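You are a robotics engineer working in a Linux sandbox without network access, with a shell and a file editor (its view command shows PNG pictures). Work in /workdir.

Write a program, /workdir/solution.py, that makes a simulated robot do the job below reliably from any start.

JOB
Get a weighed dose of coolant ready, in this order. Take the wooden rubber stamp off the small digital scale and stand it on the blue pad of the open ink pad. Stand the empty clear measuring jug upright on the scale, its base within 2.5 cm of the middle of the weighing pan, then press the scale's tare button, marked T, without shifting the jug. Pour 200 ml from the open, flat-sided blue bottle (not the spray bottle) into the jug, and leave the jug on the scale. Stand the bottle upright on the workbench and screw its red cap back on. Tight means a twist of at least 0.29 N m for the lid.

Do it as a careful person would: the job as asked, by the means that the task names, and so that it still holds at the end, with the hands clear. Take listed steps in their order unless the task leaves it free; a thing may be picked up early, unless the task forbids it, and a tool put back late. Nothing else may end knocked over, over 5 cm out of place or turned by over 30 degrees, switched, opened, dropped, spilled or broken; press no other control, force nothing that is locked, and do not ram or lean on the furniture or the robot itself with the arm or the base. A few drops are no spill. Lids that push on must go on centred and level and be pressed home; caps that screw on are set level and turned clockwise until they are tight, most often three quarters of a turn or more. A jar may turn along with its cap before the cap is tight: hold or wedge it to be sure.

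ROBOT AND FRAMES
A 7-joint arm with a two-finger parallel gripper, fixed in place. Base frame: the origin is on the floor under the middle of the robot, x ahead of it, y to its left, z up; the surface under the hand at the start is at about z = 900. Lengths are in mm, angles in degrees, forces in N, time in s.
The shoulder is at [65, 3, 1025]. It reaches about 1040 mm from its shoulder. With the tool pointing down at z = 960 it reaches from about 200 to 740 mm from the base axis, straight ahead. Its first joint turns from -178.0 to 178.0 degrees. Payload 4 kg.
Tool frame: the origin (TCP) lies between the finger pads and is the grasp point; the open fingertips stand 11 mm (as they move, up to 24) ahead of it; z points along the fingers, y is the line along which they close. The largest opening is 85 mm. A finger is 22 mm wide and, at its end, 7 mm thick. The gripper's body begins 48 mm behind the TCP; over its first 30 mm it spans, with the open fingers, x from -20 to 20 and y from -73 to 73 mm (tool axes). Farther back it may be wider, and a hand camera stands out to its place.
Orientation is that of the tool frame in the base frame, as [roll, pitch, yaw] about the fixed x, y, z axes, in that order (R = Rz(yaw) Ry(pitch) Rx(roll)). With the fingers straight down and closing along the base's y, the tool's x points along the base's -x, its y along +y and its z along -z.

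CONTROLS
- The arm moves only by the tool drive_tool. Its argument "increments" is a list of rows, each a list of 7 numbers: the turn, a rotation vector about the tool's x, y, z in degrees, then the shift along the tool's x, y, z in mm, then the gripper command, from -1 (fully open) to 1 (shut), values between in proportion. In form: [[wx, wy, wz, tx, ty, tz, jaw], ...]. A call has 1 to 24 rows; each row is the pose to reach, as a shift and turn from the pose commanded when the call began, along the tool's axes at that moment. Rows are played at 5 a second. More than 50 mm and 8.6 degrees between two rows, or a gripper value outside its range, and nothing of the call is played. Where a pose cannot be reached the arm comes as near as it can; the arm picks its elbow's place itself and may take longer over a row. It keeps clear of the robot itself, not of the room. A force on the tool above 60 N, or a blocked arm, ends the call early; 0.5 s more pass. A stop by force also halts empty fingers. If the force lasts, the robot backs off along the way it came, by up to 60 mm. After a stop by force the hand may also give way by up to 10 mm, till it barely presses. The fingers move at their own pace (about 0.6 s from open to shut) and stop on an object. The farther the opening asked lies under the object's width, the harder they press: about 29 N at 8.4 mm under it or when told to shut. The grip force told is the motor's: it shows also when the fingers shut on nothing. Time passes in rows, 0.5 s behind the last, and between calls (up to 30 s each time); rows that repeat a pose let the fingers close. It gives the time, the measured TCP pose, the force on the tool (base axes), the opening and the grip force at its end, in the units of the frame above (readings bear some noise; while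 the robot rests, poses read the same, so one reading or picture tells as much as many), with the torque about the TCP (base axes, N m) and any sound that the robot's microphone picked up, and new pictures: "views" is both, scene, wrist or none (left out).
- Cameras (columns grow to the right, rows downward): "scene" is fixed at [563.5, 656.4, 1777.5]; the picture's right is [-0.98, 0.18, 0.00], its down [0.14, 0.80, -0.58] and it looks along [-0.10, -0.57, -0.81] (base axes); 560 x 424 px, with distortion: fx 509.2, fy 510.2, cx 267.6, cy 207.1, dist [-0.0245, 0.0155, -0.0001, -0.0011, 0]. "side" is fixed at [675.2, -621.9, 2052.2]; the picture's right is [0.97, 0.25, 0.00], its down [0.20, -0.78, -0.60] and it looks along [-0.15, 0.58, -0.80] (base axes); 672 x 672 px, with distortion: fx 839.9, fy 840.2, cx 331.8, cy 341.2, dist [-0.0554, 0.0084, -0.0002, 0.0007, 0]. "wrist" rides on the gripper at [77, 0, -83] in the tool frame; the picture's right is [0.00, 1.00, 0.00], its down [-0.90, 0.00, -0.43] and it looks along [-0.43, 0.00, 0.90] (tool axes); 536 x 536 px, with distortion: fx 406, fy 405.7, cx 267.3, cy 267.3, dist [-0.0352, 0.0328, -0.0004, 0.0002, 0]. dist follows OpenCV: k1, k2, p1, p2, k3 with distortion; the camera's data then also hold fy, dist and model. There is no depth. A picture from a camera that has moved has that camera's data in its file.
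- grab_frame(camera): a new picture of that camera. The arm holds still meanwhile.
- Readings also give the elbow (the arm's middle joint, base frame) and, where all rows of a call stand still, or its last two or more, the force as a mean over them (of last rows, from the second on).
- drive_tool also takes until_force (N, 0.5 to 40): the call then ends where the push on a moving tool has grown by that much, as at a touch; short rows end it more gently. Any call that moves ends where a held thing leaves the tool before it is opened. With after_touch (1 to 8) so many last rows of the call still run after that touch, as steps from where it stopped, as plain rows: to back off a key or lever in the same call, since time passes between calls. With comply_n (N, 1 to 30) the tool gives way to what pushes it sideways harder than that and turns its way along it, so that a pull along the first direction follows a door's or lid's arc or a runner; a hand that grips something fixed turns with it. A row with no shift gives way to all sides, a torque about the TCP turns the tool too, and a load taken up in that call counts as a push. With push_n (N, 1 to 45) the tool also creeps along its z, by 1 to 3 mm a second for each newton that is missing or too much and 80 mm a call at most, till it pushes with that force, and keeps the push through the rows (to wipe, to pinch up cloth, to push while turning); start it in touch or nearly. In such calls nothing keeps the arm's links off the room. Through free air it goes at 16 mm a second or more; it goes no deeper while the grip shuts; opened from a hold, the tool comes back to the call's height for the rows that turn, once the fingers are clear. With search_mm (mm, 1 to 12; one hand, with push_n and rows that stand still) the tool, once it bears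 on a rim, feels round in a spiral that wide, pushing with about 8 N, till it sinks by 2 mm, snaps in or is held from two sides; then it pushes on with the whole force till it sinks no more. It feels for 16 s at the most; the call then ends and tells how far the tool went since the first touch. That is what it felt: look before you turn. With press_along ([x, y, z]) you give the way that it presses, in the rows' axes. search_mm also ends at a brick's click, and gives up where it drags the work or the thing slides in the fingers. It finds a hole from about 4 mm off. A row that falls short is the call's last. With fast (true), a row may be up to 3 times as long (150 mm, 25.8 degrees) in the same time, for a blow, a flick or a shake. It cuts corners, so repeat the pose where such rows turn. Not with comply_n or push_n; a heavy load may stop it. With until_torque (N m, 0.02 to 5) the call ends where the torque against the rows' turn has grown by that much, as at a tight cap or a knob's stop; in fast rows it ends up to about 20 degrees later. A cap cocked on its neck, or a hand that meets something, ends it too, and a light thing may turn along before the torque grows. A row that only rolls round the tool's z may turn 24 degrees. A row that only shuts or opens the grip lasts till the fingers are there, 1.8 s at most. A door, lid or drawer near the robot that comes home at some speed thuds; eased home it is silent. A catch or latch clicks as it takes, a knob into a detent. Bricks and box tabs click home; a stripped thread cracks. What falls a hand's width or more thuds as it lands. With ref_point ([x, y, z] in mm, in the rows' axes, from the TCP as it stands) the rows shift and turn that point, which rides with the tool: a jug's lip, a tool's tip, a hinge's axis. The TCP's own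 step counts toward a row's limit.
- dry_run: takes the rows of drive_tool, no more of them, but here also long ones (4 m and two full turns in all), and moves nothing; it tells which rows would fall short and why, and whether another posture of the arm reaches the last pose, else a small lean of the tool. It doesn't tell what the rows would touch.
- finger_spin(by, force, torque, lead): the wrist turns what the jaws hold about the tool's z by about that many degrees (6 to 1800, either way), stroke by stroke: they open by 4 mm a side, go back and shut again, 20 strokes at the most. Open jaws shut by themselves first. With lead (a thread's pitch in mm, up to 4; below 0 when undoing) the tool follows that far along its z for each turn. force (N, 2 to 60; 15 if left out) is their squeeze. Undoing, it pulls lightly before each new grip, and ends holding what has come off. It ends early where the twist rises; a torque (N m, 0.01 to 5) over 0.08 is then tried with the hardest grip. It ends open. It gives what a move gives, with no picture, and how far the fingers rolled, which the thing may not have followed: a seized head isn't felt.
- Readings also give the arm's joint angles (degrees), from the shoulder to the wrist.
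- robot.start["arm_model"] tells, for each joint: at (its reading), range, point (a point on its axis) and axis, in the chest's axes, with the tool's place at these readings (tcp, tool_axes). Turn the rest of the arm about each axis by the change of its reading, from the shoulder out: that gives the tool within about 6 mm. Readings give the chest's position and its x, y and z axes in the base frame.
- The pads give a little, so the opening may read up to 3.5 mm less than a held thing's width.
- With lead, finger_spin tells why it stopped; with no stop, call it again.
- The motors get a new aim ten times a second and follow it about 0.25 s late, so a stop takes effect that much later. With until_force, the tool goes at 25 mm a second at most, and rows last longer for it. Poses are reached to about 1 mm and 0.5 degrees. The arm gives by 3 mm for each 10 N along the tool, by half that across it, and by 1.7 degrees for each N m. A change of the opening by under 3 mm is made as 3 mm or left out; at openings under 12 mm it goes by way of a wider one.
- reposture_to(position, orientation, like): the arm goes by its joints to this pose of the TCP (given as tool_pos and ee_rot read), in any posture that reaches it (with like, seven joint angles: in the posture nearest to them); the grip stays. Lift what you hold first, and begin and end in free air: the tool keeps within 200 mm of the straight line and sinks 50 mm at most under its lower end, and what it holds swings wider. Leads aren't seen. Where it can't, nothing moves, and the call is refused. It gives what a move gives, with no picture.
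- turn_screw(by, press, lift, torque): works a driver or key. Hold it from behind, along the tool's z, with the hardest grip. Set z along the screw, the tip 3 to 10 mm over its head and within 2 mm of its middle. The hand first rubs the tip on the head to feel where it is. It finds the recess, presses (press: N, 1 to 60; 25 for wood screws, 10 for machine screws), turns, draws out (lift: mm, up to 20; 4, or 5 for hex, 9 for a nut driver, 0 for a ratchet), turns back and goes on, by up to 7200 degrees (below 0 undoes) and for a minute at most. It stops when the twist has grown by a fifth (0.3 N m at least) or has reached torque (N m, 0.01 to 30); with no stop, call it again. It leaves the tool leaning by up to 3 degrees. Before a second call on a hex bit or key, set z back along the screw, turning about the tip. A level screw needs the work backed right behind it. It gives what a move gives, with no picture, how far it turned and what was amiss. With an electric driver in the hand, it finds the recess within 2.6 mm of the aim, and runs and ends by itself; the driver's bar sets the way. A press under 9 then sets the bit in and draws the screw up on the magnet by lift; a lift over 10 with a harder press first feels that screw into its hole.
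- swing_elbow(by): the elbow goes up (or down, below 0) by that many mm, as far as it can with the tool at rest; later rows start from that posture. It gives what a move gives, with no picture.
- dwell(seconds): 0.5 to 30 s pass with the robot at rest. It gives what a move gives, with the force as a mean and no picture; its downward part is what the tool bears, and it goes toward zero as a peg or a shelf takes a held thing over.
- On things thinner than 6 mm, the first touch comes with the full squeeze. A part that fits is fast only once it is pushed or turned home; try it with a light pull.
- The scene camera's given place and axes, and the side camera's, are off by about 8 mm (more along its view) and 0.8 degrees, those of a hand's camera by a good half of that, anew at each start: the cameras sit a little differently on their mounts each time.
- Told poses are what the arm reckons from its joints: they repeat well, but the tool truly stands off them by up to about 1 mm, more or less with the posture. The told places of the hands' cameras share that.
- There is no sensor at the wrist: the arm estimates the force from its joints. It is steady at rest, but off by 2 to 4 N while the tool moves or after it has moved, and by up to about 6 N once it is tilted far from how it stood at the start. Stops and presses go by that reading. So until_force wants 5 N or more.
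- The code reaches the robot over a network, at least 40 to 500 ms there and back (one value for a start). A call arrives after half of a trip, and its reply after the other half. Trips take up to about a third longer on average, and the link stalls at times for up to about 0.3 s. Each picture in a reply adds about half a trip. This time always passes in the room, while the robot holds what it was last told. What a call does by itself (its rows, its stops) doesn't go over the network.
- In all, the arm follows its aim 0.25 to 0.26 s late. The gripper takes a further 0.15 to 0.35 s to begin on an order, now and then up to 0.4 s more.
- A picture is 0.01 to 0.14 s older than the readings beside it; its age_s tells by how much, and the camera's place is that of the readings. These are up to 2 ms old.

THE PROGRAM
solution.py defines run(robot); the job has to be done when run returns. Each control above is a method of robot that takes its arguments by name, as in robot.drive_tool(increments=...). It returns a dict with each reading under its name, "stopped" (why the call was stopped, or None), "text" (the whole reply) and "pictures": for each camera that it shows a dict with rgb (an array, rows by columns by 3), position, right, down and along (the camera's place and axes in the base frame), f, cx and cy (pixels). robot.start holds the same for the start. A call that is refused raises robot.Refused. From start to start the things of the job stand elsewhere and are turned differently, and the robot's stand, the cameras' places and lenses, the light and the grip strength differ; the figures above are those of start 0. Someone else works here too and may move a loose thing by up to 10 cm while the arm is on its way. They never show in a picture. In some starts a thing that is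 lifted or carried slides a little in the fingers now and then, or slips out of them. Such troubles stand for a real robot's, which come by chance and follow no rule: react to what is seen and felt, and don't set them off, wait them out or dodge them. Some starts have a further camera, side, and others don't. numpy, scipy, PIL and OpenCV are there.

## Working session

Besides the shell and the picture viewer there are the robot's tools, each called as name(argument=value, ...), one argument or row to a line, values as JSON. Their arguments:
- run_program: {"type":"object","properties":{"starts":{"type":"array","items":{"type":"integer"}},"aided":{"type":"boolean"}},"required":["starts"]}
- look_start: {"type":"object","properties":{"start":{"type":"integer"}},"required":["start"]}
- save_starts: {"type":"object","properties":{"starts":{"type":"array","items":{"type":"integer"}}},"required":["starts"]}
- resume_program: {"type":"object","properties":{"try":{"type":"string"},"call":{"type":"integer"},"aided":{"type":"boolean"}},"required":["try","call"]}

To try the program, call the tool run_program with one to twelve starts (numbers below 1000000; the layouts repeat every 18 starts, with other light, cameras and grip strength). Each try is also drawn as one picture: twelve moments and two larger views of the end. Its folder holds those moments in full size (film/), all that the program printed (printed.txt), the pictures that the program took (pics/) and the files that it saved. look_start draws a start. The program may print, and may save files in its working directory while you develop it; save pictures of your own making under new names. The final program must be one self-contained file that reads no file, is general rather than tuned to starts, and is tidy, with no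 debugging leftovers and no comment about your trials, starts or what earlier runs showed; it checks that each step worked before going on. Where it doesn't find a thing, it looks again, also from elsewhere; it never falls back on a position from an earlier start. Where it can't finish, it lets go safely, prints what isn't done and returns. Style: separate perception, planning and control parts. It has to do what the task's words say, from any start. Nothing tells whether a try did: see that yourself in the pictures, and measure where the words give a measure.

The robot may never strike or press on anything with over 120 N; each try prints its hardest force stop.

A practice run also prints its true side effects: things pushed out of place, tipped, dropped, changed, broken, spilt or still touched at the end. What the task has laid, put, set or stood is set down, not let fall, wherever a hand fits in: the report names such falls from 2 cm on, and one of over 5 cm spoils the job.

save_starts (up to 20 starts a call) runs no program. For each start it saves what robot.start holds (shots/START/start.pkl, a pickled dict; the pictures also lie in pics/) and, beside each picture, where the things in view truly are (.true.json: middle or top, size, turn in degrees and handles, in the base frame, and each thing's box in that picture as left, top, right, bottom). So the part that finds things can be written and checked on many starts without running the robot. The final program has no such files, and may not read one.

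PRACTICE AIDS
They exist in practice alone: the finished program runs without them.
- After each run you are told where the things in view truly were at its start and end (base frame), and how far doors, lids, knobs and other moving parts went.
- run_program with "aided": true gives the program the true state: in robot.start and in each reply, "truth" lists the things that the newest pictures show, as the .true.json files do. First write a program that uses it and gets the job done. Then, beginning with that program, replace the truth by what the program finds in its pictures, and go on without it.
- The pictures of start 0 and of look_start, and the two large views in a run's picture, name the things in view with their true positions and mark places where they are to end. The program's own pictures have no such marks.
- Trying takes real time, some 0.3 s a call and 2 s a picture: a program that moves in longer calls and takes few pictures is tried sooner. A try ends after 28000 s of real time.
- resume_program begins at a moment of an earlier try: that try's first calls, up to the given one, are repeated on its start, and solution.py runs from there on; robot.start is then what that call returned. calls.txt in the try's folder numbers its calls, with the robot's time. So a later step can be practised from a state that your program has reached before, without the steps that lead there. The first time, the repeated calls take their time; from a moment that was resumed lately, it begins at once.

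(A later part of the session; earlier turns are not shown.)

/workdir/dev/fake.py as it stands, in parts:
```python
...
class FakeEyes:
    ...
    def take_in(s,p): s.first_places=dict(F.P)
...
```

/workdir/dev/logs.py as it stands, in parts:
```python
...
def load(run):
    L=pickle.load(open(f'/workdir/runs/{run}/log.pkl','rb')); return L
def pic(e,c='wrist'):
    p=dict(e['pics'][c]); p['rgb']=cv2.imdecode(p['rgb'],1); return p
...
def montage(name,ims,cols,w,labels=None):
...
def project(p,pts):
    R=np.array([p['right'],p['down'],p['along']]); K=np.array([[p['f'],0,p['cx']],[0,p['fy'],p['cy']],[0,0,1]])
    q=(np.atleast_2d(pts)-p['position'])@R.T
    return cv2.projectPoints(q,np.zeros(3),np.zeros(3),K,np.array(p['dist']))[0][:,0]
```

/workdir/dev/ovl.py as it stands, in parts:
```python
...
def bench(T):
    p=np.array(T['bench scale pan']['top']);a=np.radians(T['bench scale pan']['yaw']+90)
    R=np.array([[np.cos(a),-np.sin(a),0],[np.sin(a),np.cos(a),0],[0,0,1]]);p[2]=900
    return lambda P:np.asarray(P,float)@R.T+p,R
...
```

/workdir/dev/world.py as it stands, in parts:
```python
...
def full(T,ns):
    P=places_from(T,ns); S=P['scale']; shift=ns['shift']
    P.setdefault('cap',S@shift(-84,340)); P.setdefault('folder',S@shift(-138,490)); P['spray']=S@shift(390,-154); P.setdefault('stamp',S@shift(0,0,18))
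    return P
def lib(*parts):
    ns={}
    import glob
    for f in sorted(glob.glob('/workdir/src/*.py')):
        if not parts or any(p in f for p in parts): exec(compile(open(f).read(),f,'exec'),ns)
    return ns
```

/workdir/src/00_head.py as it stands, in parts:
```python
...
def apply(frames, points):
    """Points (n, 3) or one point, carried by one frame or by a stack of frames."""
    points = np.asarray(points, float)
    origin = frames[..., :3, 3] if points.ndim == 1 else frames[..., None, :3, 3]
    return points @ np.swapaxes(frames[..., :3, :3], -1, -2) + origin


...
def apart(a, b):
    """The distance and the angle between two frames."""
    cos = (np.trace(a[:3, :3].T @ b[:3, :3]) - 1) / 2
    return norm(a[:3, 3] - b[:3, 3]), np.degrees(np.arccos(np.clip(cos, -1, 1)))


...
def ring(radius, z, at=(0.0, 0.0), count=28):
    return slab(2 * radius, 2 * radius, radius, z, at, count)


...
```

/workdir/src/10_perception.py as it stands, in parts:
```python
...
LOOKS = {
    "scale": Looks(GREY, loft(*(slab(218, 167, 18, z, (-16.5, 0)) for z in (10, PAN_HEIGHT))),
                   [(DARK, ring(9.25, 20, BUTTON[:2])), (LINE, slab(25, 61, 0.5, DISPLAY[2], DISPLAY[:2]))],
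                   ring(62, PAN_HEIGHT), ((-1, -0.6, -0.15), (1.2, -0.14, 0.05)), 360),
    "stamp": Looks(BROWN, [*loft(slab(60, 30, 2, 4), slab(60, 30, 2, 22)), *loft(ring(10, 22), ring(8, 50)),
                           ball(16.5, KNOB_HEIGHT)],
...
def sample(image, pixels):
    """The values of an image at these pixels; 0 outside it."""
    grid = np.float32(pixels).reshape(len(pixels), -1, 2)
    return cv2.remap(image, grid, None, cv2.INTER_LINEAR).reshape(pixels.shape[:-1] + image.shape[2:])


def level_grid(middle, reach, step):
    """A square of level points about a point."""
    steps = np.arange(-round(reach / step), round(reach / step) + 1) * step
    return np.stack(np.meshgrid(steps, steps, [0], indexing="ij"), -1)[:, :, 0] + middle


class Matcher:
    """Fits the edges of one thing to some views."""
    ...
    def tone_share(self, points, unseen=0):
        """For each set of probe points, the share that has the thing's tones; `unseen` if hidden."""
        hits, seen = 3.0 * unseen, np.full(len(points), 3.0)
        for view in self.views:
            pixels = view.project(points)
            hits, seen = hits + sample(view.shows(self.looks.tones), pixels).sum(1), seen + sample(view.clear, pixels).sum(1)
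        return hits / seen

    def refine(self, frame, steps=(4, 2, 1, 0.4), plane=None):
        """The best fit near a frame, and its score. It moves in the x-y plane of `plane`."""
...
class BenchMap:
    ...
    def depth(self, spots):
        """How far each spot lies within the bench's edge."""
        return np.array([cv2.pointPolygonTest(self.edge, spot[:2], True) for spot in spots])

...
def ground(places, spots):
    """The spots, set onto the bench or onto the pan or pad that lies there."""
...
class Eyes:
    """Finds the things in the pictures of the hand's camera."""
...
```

```bash
cd /workdir && cat src/40_job.py && cat dev/rec.py dev/watch.py dev/logs.py dev/world.py dev/truth.py
```

```text
class Handler:
    """Looks for things and handles them, keeping track of where they are and of the way back."""

    LOOSE = ("stamp", "pad", "jug", "bottle", "cap")

    def __init__(self, robot):
        self.kinematics = Kinematics(robot.start["chest position"])
        self.arm = Arm(robot, self.kinematics)
        self.eyes = Eyes()
        self.cameras = [name for name in ("wrist", "side", "scene") if name in robot.start["pictures"]]
        self.places = {}            # the frame of each thing, as last seen
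        self.doubtful = set()       # things that may not be there any more
        self.vouched = set()        # things that were doubted, but had not moved
        self.planner = Planner(self.kinematics, self.places)
        self.held = None            # the name of the thing in the hand, and the plan that took it
        self.grams = 0              # the scale's last reading
        self.way_back = []          # actions that, last one first, put things back and free the hand

    # ---- moving

    def travel(self, posture, **options):
        spheres = hand_spheres(self.arm.gap)
        if self.held:
            name, plan = self.held
            spheres, options = laden_spheres(name, plan.grip, plan.width), {"ignore": (name,)}
        self.follow(need(self.planner.route(self.arm.joints, posture, spheres, **options), "the arm has no free way"))

    def follow(self, route):
        for stop in route:
            if self.held:
                self.way_back.append(partial(self.arm.repose, self.arm.joints))
            self.arm.repose(stop)
            self.check_hold()

    def advance(self, *keys, pace=0.8):
        for key in keys:
            self.mark(pace)
            self.arm.move(key, pace=pace)
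            self.check_hold()

    def mark(self, pace=1.0):
        self.way_back.append(partial(self.arm.move, self.arm.tool, pace=pace))

    def go_back(self):
        while self.way_back:
            self.way_back.pop()()
            self.check_hold()

    # ---- looking

    def look(self):
        load = []
        if self.held:
            name, plan = self.held
            load = [apply(inv(plan.grip), part * [1.15, 1.15, 1.03]) for part in LOOKS[name].body if name != "jug"]
        return self.eyes.hand_view(self.arm.picture("wrist"), self.arm.gap, load)

    def look_round(self, reach=0.0):
        """Pictures of the whole bench from above."""
        self.arm.grip(OPEN)
        headings = np.linspace(-68, 68, 5)
        here = self.kinematics.bearing_to(self.arm.tool[:3, 3])
        self.travel(self.kinematics.overview(np.clip(here, -68, 68)), floor=BENCH + (35 if self.places else 450))
        pictures = []
        for heading in headings[::-1] if here > 0 else headings:
            self.arm.repose(self.kinematics.overview(heading, reach))
            pictures.append(self.arm.picture("wrist"))
        return pictures

    def visit(self, name, distance, swing=0.0):
        """Bring the hand's camera to a view of a thing, if there is one."""
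        point = apply(self.places[name], LOOKS[name].probes.mean(0) / 2)
        posture = self.planner.viewpoint(point, self.arm.joints, distance, swing, (name, "stamp", "scale"))
        if posture is not None:
            self.arm.grip(OPEN)
            self.travel(posture)

    def standing_loose(self):
        return [name for name in self.LOOSE if name in self.places and not (self.held and name == self.held[0])]

    def confirm(self, *names, slack=12.0):
        """Check in a new picture that these things are still in their places, and note just where."""
        view = self.look()
        others = [name for name in self.standing_loose() if name not in names]
        for name in [*names, *others]:
            old = self.places[name]
            found = self.eyes.fit(name, [view], old)
            if name in self.vouched and found is None:
                continue
            if name in others:
                if found is None and view.covers(old) and self.eyes.has_moved(name, view, self.places):
                    self.doubtful.add(name)
            elif found is None or apart(found, old)[0] > slack:
                self.doubtful.add(name)
            else:
                self.places[name] = found
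        need(not self.doubtful, f"not where it was: the {', the '.join(sorted(self.doubtful))}")

    def locate(self, name):
        """Find a thing again: near its old place from several sides, or else on the whole bench."""
        old, views, found = self.places[name], [], None
        for distance, swing in ((430, 0), (460, 50), (460, -50)):
            self.visit(name, distance, swing)
            views.append(self.look())
            found = self.eyes.find(name, views, self.places, old[:3, 3], 200)
            if found is not None:
                break
        else:
            views += [self.eyes.hand_view(picture, OPEN) for picture in self.look_round()]
            found = need(self.eyes.find(name, views, self.places), f"the {name} is not to be seen")
        self.places[name] = found
        self.doubtful.discard(name)
        (self.vouched.add if apart(found, old)[0] < 6 else self.vouched.discard)(name)

    def weigh(self, likely=range(1000)):
        """The scale's reading, by the first camera that shows a likely one, or None."""
        for camera in self.cameras:
            if camera == "wrist":
                grams = Display.read(self.look(), self.places["scale"], 10)
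            else:
                grams = Display.read(View(self.arm.picture(camera)), self.places["scale"], 36)
            if grams in likely:
                self.grams = grams
                return grams
        return None

    # ---- handling

    def come_up(self, plan, name, *beside):
        """Bring the hand before a thing, looking at two stops that all is still in its place."""
        self.arm.grip(plan.opening)
        self.travel(plan.posture)
        self.confirm(name, *beside)
        self.advance(self.places[name] @ plan.lead[1], pace=1.0)
        self.confirm(name, *beside)

    def check_hold(self):
        if self.held:
            name, plan = self.held
            need(abs(self.arm.gap - plan.width) < 4.2, f"the {name} is not in the fingers as it should be")

    def take(self, name, plan):
        """Grasp a thing and lift it to the first frame of its way."""
        self.come_up(plan, name)
        self.vouched.discard(name)
        self.doubtful.add(name)
        for key in [*plan.lead[2:], plan.grip]:
            self.mark()
            need(not self.arm.feel(self.places[name] @ key, 9), f"the hand met something at the {name}")
        self.doubtful.discard(name)
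        self.arm.grip(0)
        self.held = name, plan
        self.way_back.append(partial(self.set_down, self.arm.tool))
        self.check_hold()
        self.arm.move(shift(*self.arm.tool[:2, 3] - (plan.way[0] @ plan.grip)[:2, 3]) @ plan.way[0] @ plan.grip, pace=0.6)
        self.check_hold()

    def set_down(self, tool):
        """Lower the held thing till it stands, with the tool about at this frame, and let go."""
        height = self.arm.tool[2, 3] - tool[2, 3]
        if height > 3:
            self.arm.move(shift(z=min(28, height)) @ tool, pace=0.8)
            for force in (5, 7):
                self.arm.feel(shift(z=-14) @ tool, force, 2.5)
                if self.arm.tool[2, 3] < tool[2, 3] + 9:
                    break
        self.release()

    def release(self):
        self.arm.grip(self.held[1].opening)
        self.held = None

    def withdraw(self, distance=RETREAT):
        self.way_back = []
        self.arm.move(self.arm.tool @ shift(z=-distance))

    def transfer(self, name, plan, onto=None):
        """Move a thing by a plan, and see where it stands then."""
        self.take(name, plan)
        self.advance(*(plan.way[1:-1] @ plan.grip))
        goal = plan.way[-1]
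        if onto:
            on_it = inv(self.places[onto]) @ goal
            self.confirm(onto)
            goal = self.places[onto] @ on_it
        self.mark()
        self.set_down(goal @ plan.grip)
        self.places[name] = goal
        self.withdraw()
        self.confirm(name)

    def recover(self):
        """Put back what is held, and bring the hand into the open."""
        while self.way_back:
            try:
                if self.held:
                    name, plan = self.held
                    self.doubtful.add(name)
                    self.arm.wait(0.5)
                    if self.arm.gap < plan.width / 2:
                        self.places[name] = standing(ground(self.places, [self.arm.tool[:3, 3]])[0], 0)
                        self.held, self.way_back = None, [partial(self.arm.rise_to, self.arm.tool[2, 3] + 60)]
                self.go_back()
            except Setback as setback:
                print(f"While backing off: {setback}.")


class Job(Handler):
    """The steps of the job. Each looks before it acts, checks its result and can be done anew."""

    def __init__(self, robot):
        super().__init__(robot)
        self.surveyed = self.tared = self.dosed = self.capped = self.inspected = False

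    def open_steps(self):
        """The steps that remain, in their order, each with its purpose."""
        steps = [(self.surveyed, self.survey, "find the things"),
                 (self.surveyed and stamp_is_on_pad(self.places), self.move_stamp, "stand the stamp on the ink pad"),
                 (self.surveyed and jug_is_on_pan(self.places), self.move_jug, "stand the jug on the scale"),
                 (self.tared, self.tare, "tare the scale"),
                 (self.dosed, self.pour, "pour the dose and stand the bottle on the bench"),
                 (self.capped, self.put_cap_on, "screw the cap on"),
                 (self.inspected, self.inspect, "check the result")]
        return [(step, purpose) for done, step, purpose in steps if not done]

    def survey(self):
        pictures = self.look_round()
        for reach in (-10, 10, 0):
            self.eyes.take_in(pictures)
            self.places.update(self.eyes.find_all(self.places))
            if self.places.keys() >= {"scale", "folder", *self.LOOSE} or not reach:
                break
            pictures += self.look_round(reach)
        for name in ("scale", *self.LOOSE):
            need(name in self.places, f"the {name} is not to be seen")
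        for name, distance, swing in (("pad", 480, 0), ("scale", 400, -55), ("scale", 400, 55)):
            self.visit(name, distance, swing)
            pictures.append(self.arm.picture("wrist"))
        need(self.eyes.calibrate(pictures), "the hand's camera cannot be calibrated")
        self.places.update(self.eyes.find_all(self.places))
        self.surveyed = True

    def move_stamp(self):
        self.transfer("stamp", need(self.planner.stamp_to_pad(self.arm.joints), "the pad is out of reach"), "pad")
        need(stamp_is_on_pad(self.places), "the stamp is not squarely on the pad")

    def move_jug(self):
        self.transfer("jug", need(self.planner.jug_to_scale(self.arm.joints), "the jug is out of reach"), "scale")
        self.tared = self.tared and self.grams > 2
        need(jug_is_on_pan(self.places), "the jug is not in the middle of the pan")

    def tare(self):
        plan = need(self.planner.press(self.arm.joints), "the tare button is out of reach")
        self.come_up(plan, "scale", "jug")
        self.mark()
        pressed = self.places["scale"] @ plan.grip @ shift(z=9)
        need(self.arm.feel(pressed, 6, 2.5), "the fingers missed the button")
        self.withdraw(HOVER)
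        self.arm.grip(OPEN)
        self.confirm("jug")
        need(self.weigh(range(2)), "the scale does not show zero")
        self.tared = True

    def restand_bottle(self):
        known = [self.eyes.first_places[name][:3, 3] for name in ("bottle", "jug")]
        plan = self.planner.restand_bottle(partial(self.eyes.bench.bare, known=known), self.arm.joints)
        self.transfer("bottle", need(plan, "there is no room to take the bottle"))

    def pour(self):
        pour = self.planner.pour()
        if pour is None:
            self.restand_bottle()
            pour = need(self.planner.pour(), "there is no room to take the bottle")
        self.places["bottle"] = pour.bottle
        self.take("bottle", pour.plan)
        self.follow(pour.route)
        doser = Doser(self.arm, PourArc(self.places["scale"], self.places["jug"], BODY_GRIP, pour.side),
                      pour.last_tilt, self.weigh)
        self.way_back.append(partial(doser.swing_to, SAFE_TILT))
        print(f"The scale shows {doser.pour()} g.")
        self.dosed = True
        self.go_back()
        self.confirm("bottle")

    def put_cap_on(self):
        if self.planner.capping_posture() is None:
            self.restand_bottle()
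        if "cap" in self.places:
            self.take("cap", need(self.planner.lift_cap(self.arm.joints), "the cap is out of reach"))
        self.travel(need(self.planner.capping_posture(), "the neck is out of reach"))
        self.confirm("bottle")
        above = self.arm.tool
        if self.held:
            self.seat_cap()
        self.way_back = [partial(self.arm.rise_to, above[2, 3]), partial(self.arm.grip, OPEN)]
        self.screw_cap()
        self.go_back()
        self.confirm("bottle")
        need(self.eyes.fit("cap", [self.look()], self.places["bottle"] @ shift(z=CAP_HOME)), "the cap is not on")
        self.capped = True

    def seat_cap(self):
        """Set the held cap on the neck, allowing for how it sits in the fingers."""
        cap = self.eyes.held_cap(self.arm.picture("wrist"), self.arm.gap, self.held[1].grip)
        seat = shift(*apply(self.places["bottle"], (0, 0, CAP_SEAT)) - cap[:3, 3]) @ self.arm.tool
        self.advance(shift(z=24) @ seat)
        self.mark()
        need(self.arm.feel(shift(z=-10) @ seat, 6, 2.0), "the cap missed the neck")
        if self.arm.tool[2, 3] > seat[2, 3] + 6:
            self.arm.hold_still(4, push_n=14, search_mm=6)
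        need(self.arm.tool[2, 3] < seat[2, 3] + 6, "the cap does not go onto the neck")
        self.held = None
        del self.places["cap"]

    def screw_cap(self):
        """Turn the cap till it is tight. The push holds the bottle on the bench meanwhile."""
        neck = apply(self.places["bottle"], (0, 0, CAP_SEAT + CAP_GRIP - 2))
        tight = False
        for _ in range(8):
            room = self.arm.joints[6] - self.kinematics.LOW[6]
            if room < 30 or self.arm.gap > WIDTHS["cap"] + 4 or norm((self.arm.tool[:3, 3] - neck)[:2]) > 3.5:
                self.regrip_cap(neck)
                room = self.arm.joints[6] - self.kinematics.LOW[6]
            push = float(min(0.97 * self.arm.squeeze, 29))
            self.arm.hold_still(3, push_n=push)
            if tight:
                self.arm.roll(22, 7.5, push_n=push)
                self.arm.hold_still(3, push_n=2)
                return
            self.arm.roll(room - 4, 14, push_n=push, until_torque=TIGHT + 0.04)
            tight = self.arm.stopped and "torque" in self.arm.text
        raise Setback("the cap does not get tight")

    def regrip_cap(self, neck):
        """Take the cap on the neck anew, in line with it and with the wrist wound back."""
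        if self.arm.gap < WIDTHS["cap"] + 4:
            self.arm.hold_still(3, push_n=2)
        self.arm.grip(60)
        self.arm.roll(self.arm.joints[6] - 160, 20)
        self.arm.move(shift(*neck) @ hand(yaw_of(self.arm.tool)), pace=0.4)
        self.arm.grip(0)
        need(abs(self.arm.gap - WIDTHS["cap"]) < 3, "the fingers do not hold the cap")

    def inspect(self):
        views = [self.eyes.hand_view(picture, OPEN) for picture in self.look_round()]
        for name in self.standing_loose():
            found = self.eyes.fit(name, views, self.places[name])
            if name not in self.vouched and (found is None or apart(found, self.places[name])[0] > 9):
                self.doubtful.add(name)
        need(not self.doubtful, f"not where it was: the {', the '.join(sorted(self.doubtful))}")
        self.inspected = True

    def work(self):
        """Do the open steps, beginning anew after a setback, and return those that remain."""
        setbacks = Counter()
        while self.open_steps() and max(setbacks.values(), default=0) < 6:
            try:
                for name in sorted(self.doubtful):
                    self.locate(name)
                self.open_steps()[0][0]()
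                self.vouched.clear()
            except (Setback, self.arm.robot.Refused) as setback:
                print(f"Setback: {setback}.")
                setbacks[self.open_steps()[0][1]] += 1
                self.recover()
        return self.open_steps()


def stamp_is_on_pad(places):
    foot = apply(inv(places["pad"]) @ places["stamp"], slab(62, 32, 1, 0))
    return bool((np.abs(foot[:, :2]) < (47, 28)).all())


def jug_is_on_pan(places):
    return bool(norm((places["jug"] - places["scale"])[:2, 3]) < 15)


def run(robot):
    for _, purpose in Job(robot).work():
        print(f"Not done: {purpose}.")


# ---------------------------------------------------------------- dev recorder
import pickle as _pk, sys as _sys, time as _time, traceback as _tb
np.set_printoptions(precision=1, suppress=True, linewidth=200)
class Rec:
    def __init__(s, robot):
        s.r = robot; s.start = robot.start; s.Refused = robot.Refused; s.log = []; s.T = {}; s.last = robot.start; s.f = open('trace.txt', 'w')
        s.note('start', {}, robot.start)
    def note(s, name, kw, rep):
        t = rep.get('truth')
        if t:
            for x in (t['things'] if isinstance(t, dict) else t): s.T[x['name']] = x
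        if 'tool_pos' in rep: s.last = rep
        fr = _sys._getframe(); st = []
        while fr: st.append(fr.f_code.co_name); fr = fr.f_back
        st = [x for x in st[2:][::-1] if x[0] not in '<_' and x not in ('run', 'main', 'attempt', 'picture', 'work')]
        e = dict(name=name, where='/'.join(st), kw=kw, T=dict(s.T), rep={k: v for k, v in s.last.items() if k not in ('pictures', 'truth')}, taken=rep.get('taken'))
        e['pics'] = {c: {**p, 'rgb': cv2.imencode('.png', p['rgb'], [cv2.IMWRITE_PNG_COMPRESSION, 0])[1]} for c, p in (rep.get('pictures') or {}).items()}
        J = globals().get('JOB')
        if J is not None and hasattr(J, 'places'): e['places'] = dict(J.places)
        s.log.append(e)
        r = s.last
        if name == 'grab_frame': line = '      picture ' + kw['camera']
        else:
            extra = [l[:150] for l in rep.get('text', '').split('\n') if l.split(':')[0] not in ('clock', 'tool_pos', 'ee_rot', 'wrist_force', 'moment', 'finger_gap', 'finger_force', 'joint angles', 'elbow', 'chest position', 'chest axes', 'mean force') and not l.startswith('joints allow')]
            line = f"{r['clock']:.1f} {name[:6]} p{r['tool_pos']} F{r['wrist_force']} Mz{r['moment'][2]} gap {r['finger_gap']}/{r['finger_force']} q{[round(x) for x in r['joint angles']]} {extra or ''}"
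        if 'like' in kw: line += ' miss %.0f' % np.abs(np.subtract(kw['like'], r['joint angles'])).max()
        print(len(s.log) - 1, e['where'], line, file=s.f, flush=True)
    def __getattr__(s, name):
        f = getattr(s.r, name)
        def call(**kw):
            try: rep = f(**kw)
            except s.Refused as x:
                print('REFUSED', name, x, np.round(kw.get('like',0)), file=s.f, flush=True); raise
            s.note(name, kw, rep); return rep
        return call
_init = Job.__init__
def _new_init(self, robot):
    global JOB
    JOB = self; _init(self, robot)
Job.__init__ = _new_init
_run = run
def run(robot):
    global REC
    REC = Rec(robot); t = _time.time()
    try: globals().get('dev_run', _run)(REC)
    except Exception: _tb.print_exc(file=_sys.stdout)
    finally:
        _pk.dump(REC.log, open('log.pkl', 'wb')); print('calls', len(REC.log), 'pictures', sum(len(e['pics']) for e in REC.log), 'clock', REC.last['clock'], 'real', round(_time.time() - t), 'cpu', round(_time.process_time()))


# ---------------------------------------------------------------- dev: compare with the truth, log extras
_N=dict(stamp='rubber stamp',jug='measuring jug',bottle='coolant bottle',cap='lid',pad='ink',scale='bench scale pan')
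def _true(name):
    t=REC.T.get(_N[name])
    if t is None: return np.full(3,np.nan)
    if 'top' in t: return np.array([*t['top'][:2],900.])
    p=np.array([*t['centre'][:2],t['foot_top_z'][0]])
    return p-14*turn('z',t.get('yaw',0))[:3,0] if name=='jug' else p
def _say(*a): print('   ',round(REC.last['clock']),*a); print('##',*a,file=REC.f)
def _wrap(cls,name):
    def deco(f):
        old=getattr(cls,name)
        def _w(self,*a,**k): return f(self,lambda:old(self,*a,**k),*a)
        setattr(cls,name,_w)
    return deco
@_wrap(Job,'survey')
def _(self,go):
    go(); _say('survey',{n:round(float(norm(f[:3,3]-_true(n))),1) if n in _N else apply(inv(self.places['scale']),f[:3,3])[:2].round().tolist() for n,f in self.places.items()},'mount',self.eyes.mount[:3,3])
@_wrap(Handler,'confirm')
def _(self,go,*names):
    try: go()
    finally: print('## confirm',{n:round(float(norm(self.places[n][:3,3]-_true(n))),1) for n in {*names,*self.doubtful}},self.doubtful or '',file=REC.f)
@_wrap(Handler,'locate')
def _(self,go,name):
    old=self.places[name]
    try: go()
    finally: _say('locate',name,'moved',round(apart(old,self.places[name])[0]),'error',self.places[name][:3,3]-_true(name),'tilt',REC.T.get(_N[name],{}).get('tilt'))
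@_wrap(Doser,'_tip')
def _(self,go,tilt):
    n=len(REC.log)
    try: go()
    finally: _D.append(f"{self.arm.clock%100:.1f}:{self.tilt:.1f}({REC.T.get('coolant bottle',{}).get('tilt','')})={self.grams}"+'*'*(len(REC.log)-n-1))
@_wrap(Doser,'pour')
def _(self,go):
    global _D; _D=[]
    try: return go()
    finally: print('##',*_D,file=REC.f); _say('H',BODY_GRIP[2,3],'squeeze',self.arm.squeeze,'onset',next((d for d in _D if d.rstrip('*')[-2:]!='=0'),None),'last',*_D[-5:],'fallbacks',sum('*' in d for d in _D),'of',len(_D))
import pickle,cv2,sys,glob,numpy as np
sys.path.insert(0,'/workdir/dev')
from world import *
np.set_printoptions(precision=1,suppress=True,linewidth=200)
def load(run):
    L=pickle.load(open(f'/workdir/runs/{run}/log.pkl','rb')); return L
def pic(e,c='wrist'):
    p=dict(e['pics'][c]); p['rgb']=cv2.imdecode(p['rgb'],1); return p
def save(name,rgb): cv2.imwrite(f'/workdir/tmp/{name}.png',np.ascontiguousarray(rgb[...,::-1]))
def montage(name,ims,cols,w,labels=None):
    t=[]
    for i,im in enumerate(ims):
        im=cv2.resize(im,(w,int(w*ims[0].shape[0]/ims[0].shape[1])),interpolation=cv2.INTER_AREA if w<im.shape[1] else cv2.INTER_CUBIC)
        if im.ndim==2: im=np.dstack([im]*3)
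        im=np.ascontiguousarray(im)
        if labels: cv2.putText(im,str(labels[i]),(2,12),0,.42,(255,255,0),1)
        t.append(im)
    t+=[t[0]*0]*(-len(t)%cols)
    save(name,np.vstack([np.hstack(t[i:i+cols]) for i in range(0,len(t),cols)]))
def project(p,pts):
    R=np.array([p['right'],p['down'],p['along']]); K=np.array([[p['f'],0,p['cx']],[0,p['fy'],p['cy']],[0,0,1]])
    q=(np.atleast_2d(pts)-p['position'])@R.T
    return cv2.projectPoints(q,np.zeros(3),np.zeros(3),K,np.array(p['dist']))[0][:,0]
"""true places for a start, as the program's frames"""
import sys; sys.path.insert(0,'/workdir/dev')
import numpy as np
def places_from(T,ns):
    standing,shift,apply=ns['standing'],ns['shift'],ns['apply']
    P={}
    def foot(t): return [t['centre'][0],t['centre'][1],t['foot_top_z'][0]]
    if 'bench scale pan' in T: t=T['bench scale pan']; P['scale']=standing([*t['top'][:2],900],t['yaw']+90)
    elif 'bench scale' in T: t=T['bench scale']; P['scale']=standing(foot(t),t['yaw']+90)@shift(18)
    if 'rubber stamp' in T: t=T['rubber stamp']; P['stamp']=standing(foot(t),t['yaw'])
    if 'ink' in T: t=T['ink']; P['pad']=standing([*t['top'][:2],900],t['yaw'])
    if 'measuring jug' in T: t=T['measuring jug']; P['jug']=standing(foot(t),t['yaw'])@shift(-14)
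    if 'coolant bottle' in T: t=T['coolant bottle']; P['bottle']=standing(foot(t),t['yaw'])
    if 'lid' in T: t=T['lid']; P['cap']=standing(foot(t),0)
    if 'folder bending handle' in T:
        t=T['folder bending handle']; a=t['axis']; P['folder']=standing([*t['handles'][0][:2],900],np.degrees(np.arctan2(a[1],a[0]))-90)
    return P
def full(T,ns):
    P=places_from(T,ns); S=P['scale']; shift=ns['shift']
    P.setdefault('cap',S@shift(-84,340)); P.setdefault('folder',S@shift(-138,490)); P['spray']=S@shift(390,-154); P.setdefault('stamp',S@shift(0,0,18))
    return P
def lib(*parts):
    ns={}
    import glob
    for f in sorted(glob.glob('/workdir/src/*.py')):
        if not parts or any(p in f for p in parts): exec(compile(open(f).read(),f,'exec'),ns)
    return ns
import json,glob,pickle,sys
import numpy as np
def truth(s):
    T={}
    for c in ['scene','wrist','side']:
        try: d=json.load(open(f'/workdir/shots/{s}/pics/000_{c}.true.json'))
        except: continue
        for t in d['things']: T[t['name']]=t
    return T
def start(s): return pickle.load(open(f'/workdir/shots/{s}/start.pkl','rb'))
if __name__=='__main__':
  allo={}
  for s in range(18):
    T=truth(s); st=start(s)
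    p=np.array(T['bench scale pan']['top'][:2]); a=T['bench scale pan']['yaw']+90
    c,sn=np.cos(np.radians(a)),np.sin(np.radians(a)); R=np.array([[c,-sn],[sn,c]])
    f=lambda q:tuple(int(round(x)) for x in R.T@(np.array(q[:2])-p))
    g=lambda n:(f(T[n].get('centre',T[n].get('top'))),int(T[n].get('yaw',a)-a),int(np.hypot(*T[n].get('centre',T[n].get('top'))[:2]))) if n in T else None
    print(s,'a',int(a),'base',f([0,0]),'pan r',int(np.hypot(*p)),'bottle',g('coolant bottle'),'jug',g('measuring jug'),'ink',g('ink'),'lid',g('lid'), 'tcp',f(st['tool_pos']),int(st['tool_pos'][2]))
    for n in T:
        if n not in('coolant bottle','measuring jug','ink'):
            t=T[n]
            allo.setdefault(n,set()).add((g(n)[:2],tuple(t.get('size',())),tuple(t.get('foot_top_z',())),tuple((f(h),h[2]) for h in t.get('handles',[])),(f(t['pivot']),t['pivot'][2]) if 'pivot' in t else None))
  for n,v in allo.items(): print(n,list(v)[:2])
```

```bash
cd /workdir && head -12 runs/014_start9/trace.txt | cut -c1-260; echo; cat runs/014_start9/printed.txt | head -12; echo; cat runs/014_start10/printed.txt | cut -c1-250; cat tmp/t4.py; cat tmp/t12.py; cat dev/fake.py
```

```text
0  0.0 start p[109.9, 359.8, 1255.8] F[0.0, 0.0, 0.0] Mz0.0 gap 85.2/0.1 q[83, 10, 1, 56, 0, 114, 98] 
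REFUSED reposture_to it found no way there; nothing moved [ 68.   5.   0.  31.   0. 112.   0.]
1 dev_run/survey/look_round/travel/follow/repose/move/drive 8.0 drive_ p[203.4, 358.3, 1436.3] F[1.5, 0.1, 0.2] Mz0.05 gap 85.2/0.1 q[38, 8, -50, 29, 17, 113, -6] 
REFUSED reposture_to it found no way there; nothing moved [ 68.   5.   0.  31.   0. 112.   0.]
2 dev_run/survey/look_round/travel/follow/repose/move/drive 9.6 drive_ p[202.6, 357.8, 1435.8] F[1.8, 0.1, 1.5] Mz0.1 gap 85.2/0.0 q[35, 7, -50, 31, 14, 112, -6] 
REFUSED reposture_to it found no way there; nothing moved [ 68.   5.   0.  31.   0. 112.   0.]
3 dev_run/survey/look_round/travel/follow/repose/move/drive 11.3 drive_ p[203.6, 358.0, 1435.6] F[0.7, 0.9, 1.6] Mz0.09 gap 85.2/0.0 q[38, 8, -49, 30, 17, 113, -6] 
REFUSED reposture_to it found no way there; nothing moved [ 68.   5.   0.  31.   0. 112.   0.]
4 dev_run/survey/look_round/travel/follow/repose/move/drive 13.1 drive_ p[202.2, 357.5, 1435.5] F[0.4, 0.3, 1.7] Mz0.06 gap 85.2/0.1 q[37, 8, -50, 30, 16, 113, -6] 
REFUSED reposture_to it found no way there; nothing moved [ 68.   5.   0.  31.   0. 112.   0.]
5 dev_run/survey/look_round/travel/follow/repose/move/drive 14.7 drive_ p[203.7, 358.0, 1435.8] F[0.8, 0.2, 0.6] Mz0.09 gap 85.2/0.0 q[35, 8, -50, 30, 15, 112, -6] 
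REFUSED reposture_to it found no way there; nothing moved [ 68.   5.   0.  31.   0. 112.   0.]

Setback: the arm took another posture than planned.
Setback: the arm took another posture than planned.
Setback: the arm took another posture than planned.
Setback: the arm took another posture than planned.
Setback: the arm took another posture than planned.
Setback: the arm took another posture than planned.
Not done: find the things.
Not done: stand the stamp on the ink pad.
Not done: stand the jug on the scale.
Not done: tare the scale.
Not done: pour the dose and stand the bottle on the bench.
Not done: screw the cap on.

    57 survey {'scale': 0.0, 'pad': 2.2, 'stamp': 0.2, 'bottle': 1.4, 'cap': 0.7, 'jug': 0.5, 'folder': [-134.0, 492.0], 'spray': [385.0, -145.0]} mount [ 1.2  4.5 -5. ]
Setback: the jug is out of reach.
Setback: the jug is out of reach.
Setback: the jug is out of reach.
Setback: the jug is out of reach.
Setback: the jug is out of reach.
Setback: the jug is out of reach.
Not done: stand the jug on the scale.
Not done: tare the scale.
Not done: pour the dose and stand the bottle on the bench.
Not done: screw the cap on.
Not done: check the result.
calls 40 pictures 16 clock 83.0 real 166 cpu 36
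import sys,time; sys.path.insert(0,'/workdir/dev')
from logs import *
ns=lib(); globals().update({k:v for k,v in ns.items() if k not in('load',)}); np.set_printoptions(precision=1)
ims=[]
for r in sys.argv[1:]:
    L=load(r); ey=Eyes(); t=time.time(); pics=[pic(e) for i,e in enumerate(L) if ('survey' in e['where'] and 'wrist' in e['pics']) or i==0]
    P=full([e for e in L if 'survey' in e['where']][-1]['T'],ns)
    ey.take_in(pics[:6]); f=ey.find('scale',ey.overviews,{},(300,0,900),900); print(r,'first scale',None if f is None else (f-P['scale'])[:2,3],end=' | ')
    ey.calibrate(pics); Q={}
    for name in ('scale','stamp','pad','bottle','cap','jug','folder','spray'):
        f=ey.find(name,ey.overviews,Q,(300,0,900),900)
        if f is None: print(name,None,end='; '); continue
        Q[name]=f; print(name,round(norm((f-P[name])[:3,3]),1),round(wrap(yaw_of(f)-yaw_of(P[name]),LOOKS[name].period or 1),1),end='; ')
    print(round(time.time()-t,1))
    grid,wood=ey.bench.grid,ey.bench.wood; g=grid.reshape(-1,3); b=ey.bench.bare(g,70,[Q['jug'][:3,3],Q['bottle'][:3,3]]).reshape(wood.shape); top=(ey.bench.depth(g)>0).reshape(wood.shape)
    x=apply(inv(P['scale']),g)[:,0].reshape(wood.shape); im=np.uint8(np.dstack([wood*200,b*200,top*200])); im[(abs(x+152)<5)|(abs(x-516)<5)]=255; ims.append(im)
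montage('m',ims,6,200)
import sys,time; sys.path.insert(0,'/workdir/dev')
from logs import *
L=load(sys.argv[1]); pics=[pic(e)['rgb'] for i,e in enumerate(L) if ('survey' in e['where'] and 'wrist' in e['pics']) or i==0]
montage('m',pics,5,230)
"""kinematic stand-in for the robot, to catch errors before a real try"""
import sys; sys.path.insert(0,'/workdir/dev')
from world import *; from truth import *
import os,time
ns=lib(); globals().update({k:v for k,v in ns.items() if k not in('start','truth')})
class Fake:
    class Refused(Exception): pass
    def __init__(s,n,P=None):
        st=start(n); s.K=Kinematics(st['chest position']); s.q=np.array(st['joint angles']); s.P=P or full(truth(n),ns); s.gap=85; s.held=None; s.t=0; s.start=s.rep(); s.start['pictures']={'wrist':0,'scene':0}; s.worst=(999,); s.g_=0; s.maxtilt=0
    def tool(s): return s.K.forward(s.q)[0]
    def rep(s,stopped=None):
        T=s.tool()
        if s.held: s.P[s.held]=T@s.g
        return {'tool_pos':T[:3,3],'ee_rot':Rotation.from_matrix(T[:3,:3]).as_euler('xyz',degrees=True),'joint angles':s.q,'finger_gap':s.gap,'finger_force':29,'wrist_force':[0,0,0],'moment':[0,0,0.4],'clock':s.t,'stopped':stopped,'text':stopped or '','chest position':[0,0,1024.8]}
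    def check(s,trace,what):
        pl=Planner(s.K,s.P); T=s.K.forward(trace)[0]
        if what=='repose':
            sp=laden_spheres(s.held,inv(s.g),s.gap) if s.held else hand_spheres(s.gap)
            a,b=pl.sweep(T,sp,(s.held,)),pl.arm_room(trace,(s.held,)); s.worst=min(s.worst,(round(a.min()),'hand',int(a.argmin()),round(s.t)),(round(b.min()),'arm',int(b.argmin()),round(s.t)))
    def grab_frame(s,camera): return {'pictures':{camera:0}}
    def dwell(s,seconds): s.t+=seconds; return s.rep()
    def reposture_to(s,position,orientation,like):
        if os.environ.get('V'): print('   ',round(s.t),np.round(like),np.round(position))
        s.check(np.linspace(s.q,like,30),'repose'); s.t+=np.abs(s.q-like).max()/20+1; s.q=np.array(like); return s.rep()
    def drive_tool(s,increments,**kw):
        R=np.array(increments); assert 1<=len(R)<=24
        T=s.tool(); path=np.array([T@nudge([*r[3:6],*r[:3]]) for r in R]); stop=None
        for a,b,r in zip([T,*path],path,R):
            d,an=apart(a,b); assert d<=50 and an<=(8.6 if np.abs(r[[0,1,3,4,5]]).max()>0 else 24),(d,an)
        if 'until_force' in kw and R[0,6]==1: path=path[:-5]; stop='touch'
        if 'until_torque' in kw: stop='torque'; path=path[:20]
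        tr,k=s.K.track(s.q[None],np.concatenate([path,path[-1:]])); s.q=np.clip(tr[0,-1],s.K.LOW,s.K.HIGH); dt=.2*len(R)+.7; s.t+=dt
        if s.K.slack(tr).min()<0: print('   slack',s.K.slack(tr).min().round(1),tr[0,s.K.slack(tr).argmin()].round(),round(s.t))
        want=(1-R[-1,6])*42.5
        if s.held=='bottle':
            s.rep(); s.maxtilt=max(s.maxtilt,tilt_of(s.P['bottle']))
            for _ in range(20): s.g_+=dt/20*(2*max(tilt_of(s.P['bottle'])-68-s.g_/18,0))**2
        if want==0 and s.gap>0 and not s.held:
            s.gap=0; T=s.tool()
            for n in('stamp','jug','bottle','cap'):
                if Planner(s.K,{n:s.P[n]}).room(apply(T,[[0,0,12.]]),0)<6: s.held=n; s.g=inv(T)@s.P[n]; s.gap=57 if n=='bottle' and T[2,3]<1050 else WIDTHS[n]
        elif want>0:
            if s.held and s.held!='cap':
                f=s.P[s.held]; s.P[s.held]=at_height(f,min((900,914,918),key=lambda z:abs(z-2-f[2,3])))
            s.held=None; s.gap=want
        return s.rep(stop)
class V:
    def covers(s,f): return False
class B:
    def bare(s,p,r,known):
        x,y,_=(apply(inv(F.P['folder']),p)+[-138,490,0]).T; return (x-r>-147)&(y-r>-170)
class FakeEyes:
    bench=B()
    def hand_view(s,*a): return V()
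    def take_in(s,p): s.first_places=dict(F.P)
    def find_all(s,g): return dict(F.P)
    def calibrate(s,v): return True
    def fit(s,name,v,guess):
        f=F.P[name]; return f@turn('z',180) if name in('stamp','bottle') and apart(f,guess)[1]>90 else f
    def find(s,name,*a): return F.P[name]
    def held_cap(s,*a): return F.P['cap']
class FakeDisplay:
    def read(*a): return round(F.g_)
ns['Eyes']=FakeEyes; ns['Display']=FakeDisplay
def go(n,P=None):
    global F
    F=Fake(n,P); t=time.time(); notes=[]
    rs=Job.restand_bottle; po=Planner.pour
    def a(self): notes.append('restand'); rs(self)
    def b(self):
        p=po(self)
        if p: notes.append((p.side,int(p.last_tilt)))
        return p
    Job.restand_bottle=a; Planner.pour=b
    try: ns['run'](F)
    finally: Job.restand_bottle=rs; Planner.pour=po
    print('==',n,'time',round(F.t),'worst',F.worst,notes,'cpu',round(time.time()-t),flush=True)
if __name__=='__main__':
    for n in [int(a) for a in sys.argv[1:]] or range(18): go(n)
```

```bash
cd /workdir && for f in runs/*/trace.txt; do grep -B1 REFUSED $f | grep -v '^--' | sed -E 's/.*(q\[[^]]*\]).*/from \1/' | paste - - | sort -u | head -3 | sed "s|^|$(dirname $f | xargs basename) |" | cut -c1-200; done; python tmp/t12.py 014_start13
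```

```text
011_start3 REFUSED reposture_to it found no way there; nothing moved	
011_start3 REFUSED reposture_to it found no way there; nothing moved	REFUSED reposture_to it found no way there; nothing moved
011_start3 REFUSED reposture_to it found no way there; nothing moved	from q[77, 7, 3, 52, 0, 113, 78]
012_start2 9 dev_run/survey/look_round/look       picture wrist	REFUSED reposture_to it found no way there; nothing moved [ 70.  12.   0.  28.   0. 108.   0.]
012_start3 from q[77, -20, 56, 104, -29, 28, 72]	REFUSED reposture_to it found no way there; nothing moved [ 78.   6.  20. 106. -61. -20.  55.]
012_start3 from q[78, 6, 20, 106, -61, -20, 55]	REFUSED reposture_to it found no way there; nothing moved [ 74. -19.  55. 104. -32.  29.  76.]
012_start4 from q[-10, 32, -12, 87, 82, -36, -55]	REFUSED reposture_to it found no way there; nothing moved [ -5.  28. -19.  74.  60.  16. -64.]
012_start4 from q[-4, 27, -19, 74, 60, 16, -64]	REFUSED reposture_to it found no way there; nothing moved [-10.  31. -13.  87.  82. -36. -54.]
012_start4 from q[57, 12, 3, 28, -1, 108, 0]	REFUSED reposture_to it found no way there; nothing moved [ 70.  12.   0.  28.   0. 108.   0.]
012_start6 from q[-35, 48, -63, 81, 117, -38, -75]	REFUSED reposture_to it found no way there; nothing moved [ -7.  40. -71.  77.  93.  10. -83.]
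012_start6 from q[-7, 41, -73, 78, 98, 11, -87]	REFUSED reposture_to it found no way there; nothing moved [-36.  50. -67.  81. 123. -35. -79.]
012_start6 from q[53, 12, 4, 28, -1, 108, 1]	REFUSED reposture_to it found no way there; nothing moved [ 70.  12.   0.  28.   0. 108.   0.]
014_start10 from q[33, 6, -3, 30, 1, 112, -1]	REFUSED reposture_to it found no way there; nothing moved [ 68.   5.   0.  31.   0. 112.   0.]
014_start14 from q[-89, -18, -52, 90, 35, 31, -58]	REFUSED reposture_to it found no way there; nothing moved [-94.   6. -78. 106.  60.  -1. -72.]
014_start14 from q[-94, 6, -78, 106, 60, -1, -72]	REFUSED reposture_to it found no way there; nothing moved [-89. -18. -52.  90.  35.  31. -58.]
014_start14 from q[39, 12, -4, 24, 19, 94, 16]	REFUSED reposture_to it found no way there; nothing moved [ -3.  -9.  -6.  26.  11. 112.  -9.]
014_start17 9 dev_run/survey/look_round       picture wrist	REFUSED reposture_to it found no way there; nothing moved [ 68.   5.   0.  31.   0. 112.   0.]
014_start17 from q[30, 6, -12, 30, 3, 112, -1]	REFUSED reposture_to it found no way there; nothing moved [ 68.   5.   0.  31.   0. 112.   0.]
014_start17 from q[31, 5, -10, 31, 2, 112, -1]	REFUSED reposture_to it found no way there; nothing moved [ 68.   5.   0.  31.   0. 112.   0.]
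014_start2 163 dev_run/survey/look_round       picture wrist	REFUSED reposture_to it found no way there; nothing moved [ 68.  15.   0.  26.   0. 106.   0.]
014_start2 31 dev_run/survey/look_round       picture wrist	REFUSED reposture_to it found no way there; nothing moved [ 68.  15.   0.  26.   0. 106.   0.]
014_start2 33 dev_run/survey/look_round       picture wrist	REFUSED reposture_to it found no way there; nothing moved [ 68.   5.   0.  31.   0. 112.   0.]
014_start3 from q[26, 16, -15, 63, -14, 83, -35]	REFUSED reposture_to it found no way there; nothing moved [ 18. -23. -10.  80.   6.  91. -64.]
014_start3 from q[42, 5, -5, 31, 1, 112, -1]	REFUSED reposture_to it found no way there; nothing moved [ 68.   5.   0.  31.   0. 112.   0.]
014_start3 from q[43, 5, -5, 30, 1, 112, 0]	REFUSED reposture_to it found no way there; nothing moved [ 68.   5.   0.  31.   0. 112.   0.]
014_start4 from q[24, 5, -6, 31, 1, 112, 0]	REFUSED reposture_to it found no way there; nothing moved [ 68.   5.   0.  31.   0. 112.   0.]
014_start4 from q[61, 5, 7, 31, -2, 112, 1]	REFUSED reposture_to it found no way there; nothing moved [ 68.   5.   0.  31.   0. 112.   0.]
014_start5 from q[35, 11, -2, 24, 18, 94, 16]	REFUSED reposture_to it found no way there; nothing moved [-12. -10.  -6.  27.  11. 112.  -9.]
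014_start6 from q[29, 5, -10, 31, 3, 112, -1]	REFUSED reposture_to it found no way there; nothing moved [ 68.   5.   0.  31.   0. 112.   0.]
014_start6 from q[30, 6, -8, 30, 2, 112, -1]	REFUSED reposture_to it found no way there; nothing moved [ 68.   5.   0.  31.   0. 112.   0.]
014_start6 from q[52, 5, 1, 31, 0, 112, 0]	REFUSED reposture_to it found no way there; nothing moved [ 68.   5.   0.  31.   0. 112.   0.]
014_start7 from q[-17, -24, 5, 124, -10, 81, -3]	REFUSED reposture_to it found no way there; nothing moved [-18. -13.   0. 101.  12.  68.  13.]
014_start9 from q[35, 7, -50, 31, 14, 112, -6]	REFUSED reposture_to it found no way there; nothing moved [ 68.   5.   0.  31.   0. 112.   0.]
014_start9 from q[35, 8, -50, 30, 15, 112, -6]	REFUSED reposture_to it found no way there; nothing moved [ 68.   5.   0.  31.   0. 112.   0.]
014_start9 from q[37, 8, -50, 30, 16, 113, -6]	REFUSED reposture_to it found no way there; nothing moved [ 68.   5.   0.  31.   0. 112.   0.]
```

View /workdir/tmp/m.png

```text
read_image /workdir/tmp/m.png failed: ret.returncode=1, ret.stderr=b'convert: the picture is 1150x4370 pixels; each side may be at most 4096\n'
```

```bash
cd /workdir && cat runs/01[2-4]*/trace.txt | grep -o 'miss [0-9]*' | awk '{c[int($2/5)*5]++} END{for(k in c) print k, c[k]}' | sort -n | paste -s; grep -h -E 'miss (1[5-9]|[2-9][0-9]|[0-9]{3})' runs/014*/trace.txt | sed -E 's/.*\/([a-z_]+\/[a-z_]+\/[a-z_]+\/repose) .*(q\[[^]]*\]).*(miss.*)/\1 \2 \3/' | sort -k10 | awk 'NR%4==0' | head -20
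cat > tmp/t12.py <<'E'
import sys,time; sys.path.insert(0,'/workdir/dev')
from logs import *
pics=[]
for r in sys.argv[1:]:
    L=load(r); pics+=[pic(e)['rgb'] for i,e in enumerate(L) if ('survey' in e['where'] and 'wrist' in e['pics'])][:5]
montage('m',pics,5,260)
E
python tmp/t12.py 014_start13 014_start2
```

```text
0 718	5 146	10 20	15 5	25 1
visit/travel/follow/repose q[-22, 0, 20, 78, 0, 67, 0] miss 19
```

View /workdir/tmp/m.png

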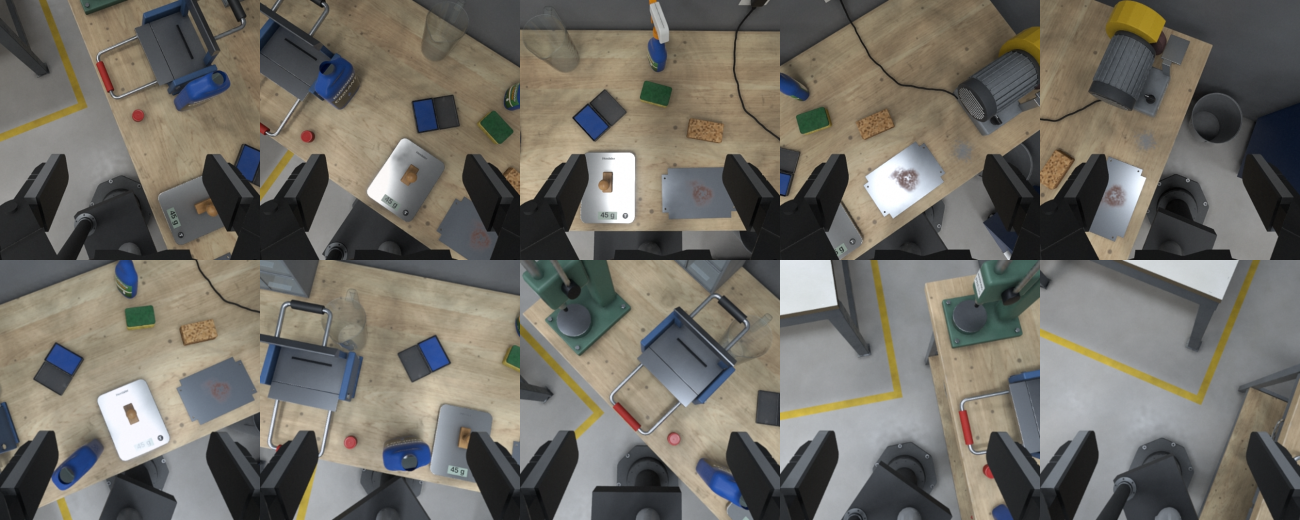

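```bash
cd /workdir && cat > tmp/t14.py <<'E'
import sys,time; sys.path.insert(0,'/workdir/dev')
from logs import *
ns=lib(); globals().update({k:v for k,v in ns.items() if k not in('load',)}); np.set_printoptions(precision=2)
for r,name in (('014_start13','scale'),('014_start2','jug')):
    L=load(r); ey=Eyes(); pics=[pic(e) for i,e in enumerate(L[:80]) if ('survey' in e['where'] and 'wrist' in e['pics'])]
    P=full(L[-1]['T'],ns)
    for n in (5,15):
        ey.take_in(pics[:n]); looks=LOOKS[name]; m=Matcher(looks,ey.overviews)
        f,s=m.refine(P[name]); print(r,n,'wood',ey.wood,'true fit',apart(f,P[name]),s,'tones',m.tone_share(apply(f,looks.probes)[None],1),m.tone_share(apply(f,looks.probes)[None],0),'depth',ey.bench.depth([f[:3,3]]))
        print('  per view',[ (round(Matcher(looks,[v]).refine(P[name])[1],2), np.median(sample(v.tones,v.project(apply(f,looks.probes))),0).round(2).tolist()) for v in ey.overviews[:5]])
        spots = ground({}, level_grid((300,0,900), 850, 8).reshape(-1, 3))
        probes = ring(norm(looks.probes[:, :2], axis=1).mean(), looks.probes[:, 2].mean(), count=8)
        sh=np.concatenate([m.tone_share(c[:,None]+probes) for c in np.array_split(spots,3)]); d=ey.bench.depth(spots)
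        print('  max share',sh[d>-30].max(), 'near',sh[norm(spots-f[:3,3],axis=1)<12], 'n',(sh[d>-30]>.75*sh[d>-30].max()).sum(),(sh[d>-30]>.4).sum())
E
python tmp/t14.py
```

```text
014_start13 5 wood [4.84 0.3  0.04] true fit (np.float64(13.753544997563338), np.float64(0.0)) 0.3188798737307862 tones [0.97] [0.93] depth [143.38]
  per view [(np.float64(0.73), [-0.3400000035762787, -0.3100000023841858, -0.05000000074505806]), (np.float64(0.63), [0.09000000357627869, -0.33000001311302185, -0.03999999910593033]), (np.float64(0.61), [0.5600000023841858, -0.30000001192092896, -0.03999999910593033]), (np.float64(0.48), [-1.3300000429153442, -0.3199999928474426, -0.03999999910593033]), (np.float64(0.0), [0.0, 0.0, 0.0])]
  max share 0.8858501783590963 near [0.88 0.83 0.87 0.86 0.82 0.86 0.8 ] n 771 3697
014_start13 15 wood [4.86 0.3  0.04] true fit (np.float64(13.753544997563338), np.float64(0.19460473705582385)) 0.3175204437294527 tones [0.98] [0.97] depth [144.4]
  per view [(np.float64(0.73), [-0.3499999940395355, -0.3100000023841858, -0.05000000074505806]), (np.float64(0.63), [0.07000000029802322, -0.3199999928474426, -0.03999999910593033]), (np.float64(0.61), [0.550000011920929, -0.30000001192092896, -0.03999999910593033]), (np.float64(0.48), [-1.350000023841858, -0.3199999928474426, -0.03999999910593033]), (np.float64(0.0), [0.0, 0.0, 0.0])]
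  max share 0.9560640732265446 near [0.95 0.94 0.95 0.95 0.94 0.95 0.93] n 768 4436
014_start2 5 wood [5.04 0.21 0.04] true fit (np.float64(2.3999999999999773), np.float64(1.0377073395473682)) 0.3132049684843275 tones [1.] [0.95] depth [267.57]
  per view [(np.float64(0.06), [0.0, 0.0, 0.0]), (np.float64(0.42), [-0.20000000298023224, -0.05999999865889549, 0.0]), (np.float64(0.32), [-0.27000001072883606, -0.09000000357627869, -0.009999999776482582]), (np.float64(0.0), [0.0, 0.0, 0.0]), (np.float64(0.0), [0.0, 0.0, 0.0])]
  max share 0.8888888888888888 near [0.84 0.84 0.84 0.84 0.84 0.84 0.84] n 8265 12036
014_start2 15 wood [5.03 0.21 0.04] true fit (np.float64(2.0880613017821164), np.float64(0.5929756225996835)) 0.2891405403210602 tones [0.99] [0.97] depth [269.44]
  per view [(np.float64(0.06), [0.0, 0.0, 0.0]), (np.float64(0.42), [-0.1899999976158142, -0.05999999865889549, 0.0]), (np.float64(0.32), [-0.25999999046325684, -0.10000000149011612, -0.009999999776482582]), (np.float64(0.0), [0.0, 0.0, 0.0]), (np.float64(0.0), [0.0, 0.0, 0.0])]
  max share 0.9594594594594594 near [0.94 0.94 0.94 0.94 0.94 0.94 0.92] n 10558 14148
```

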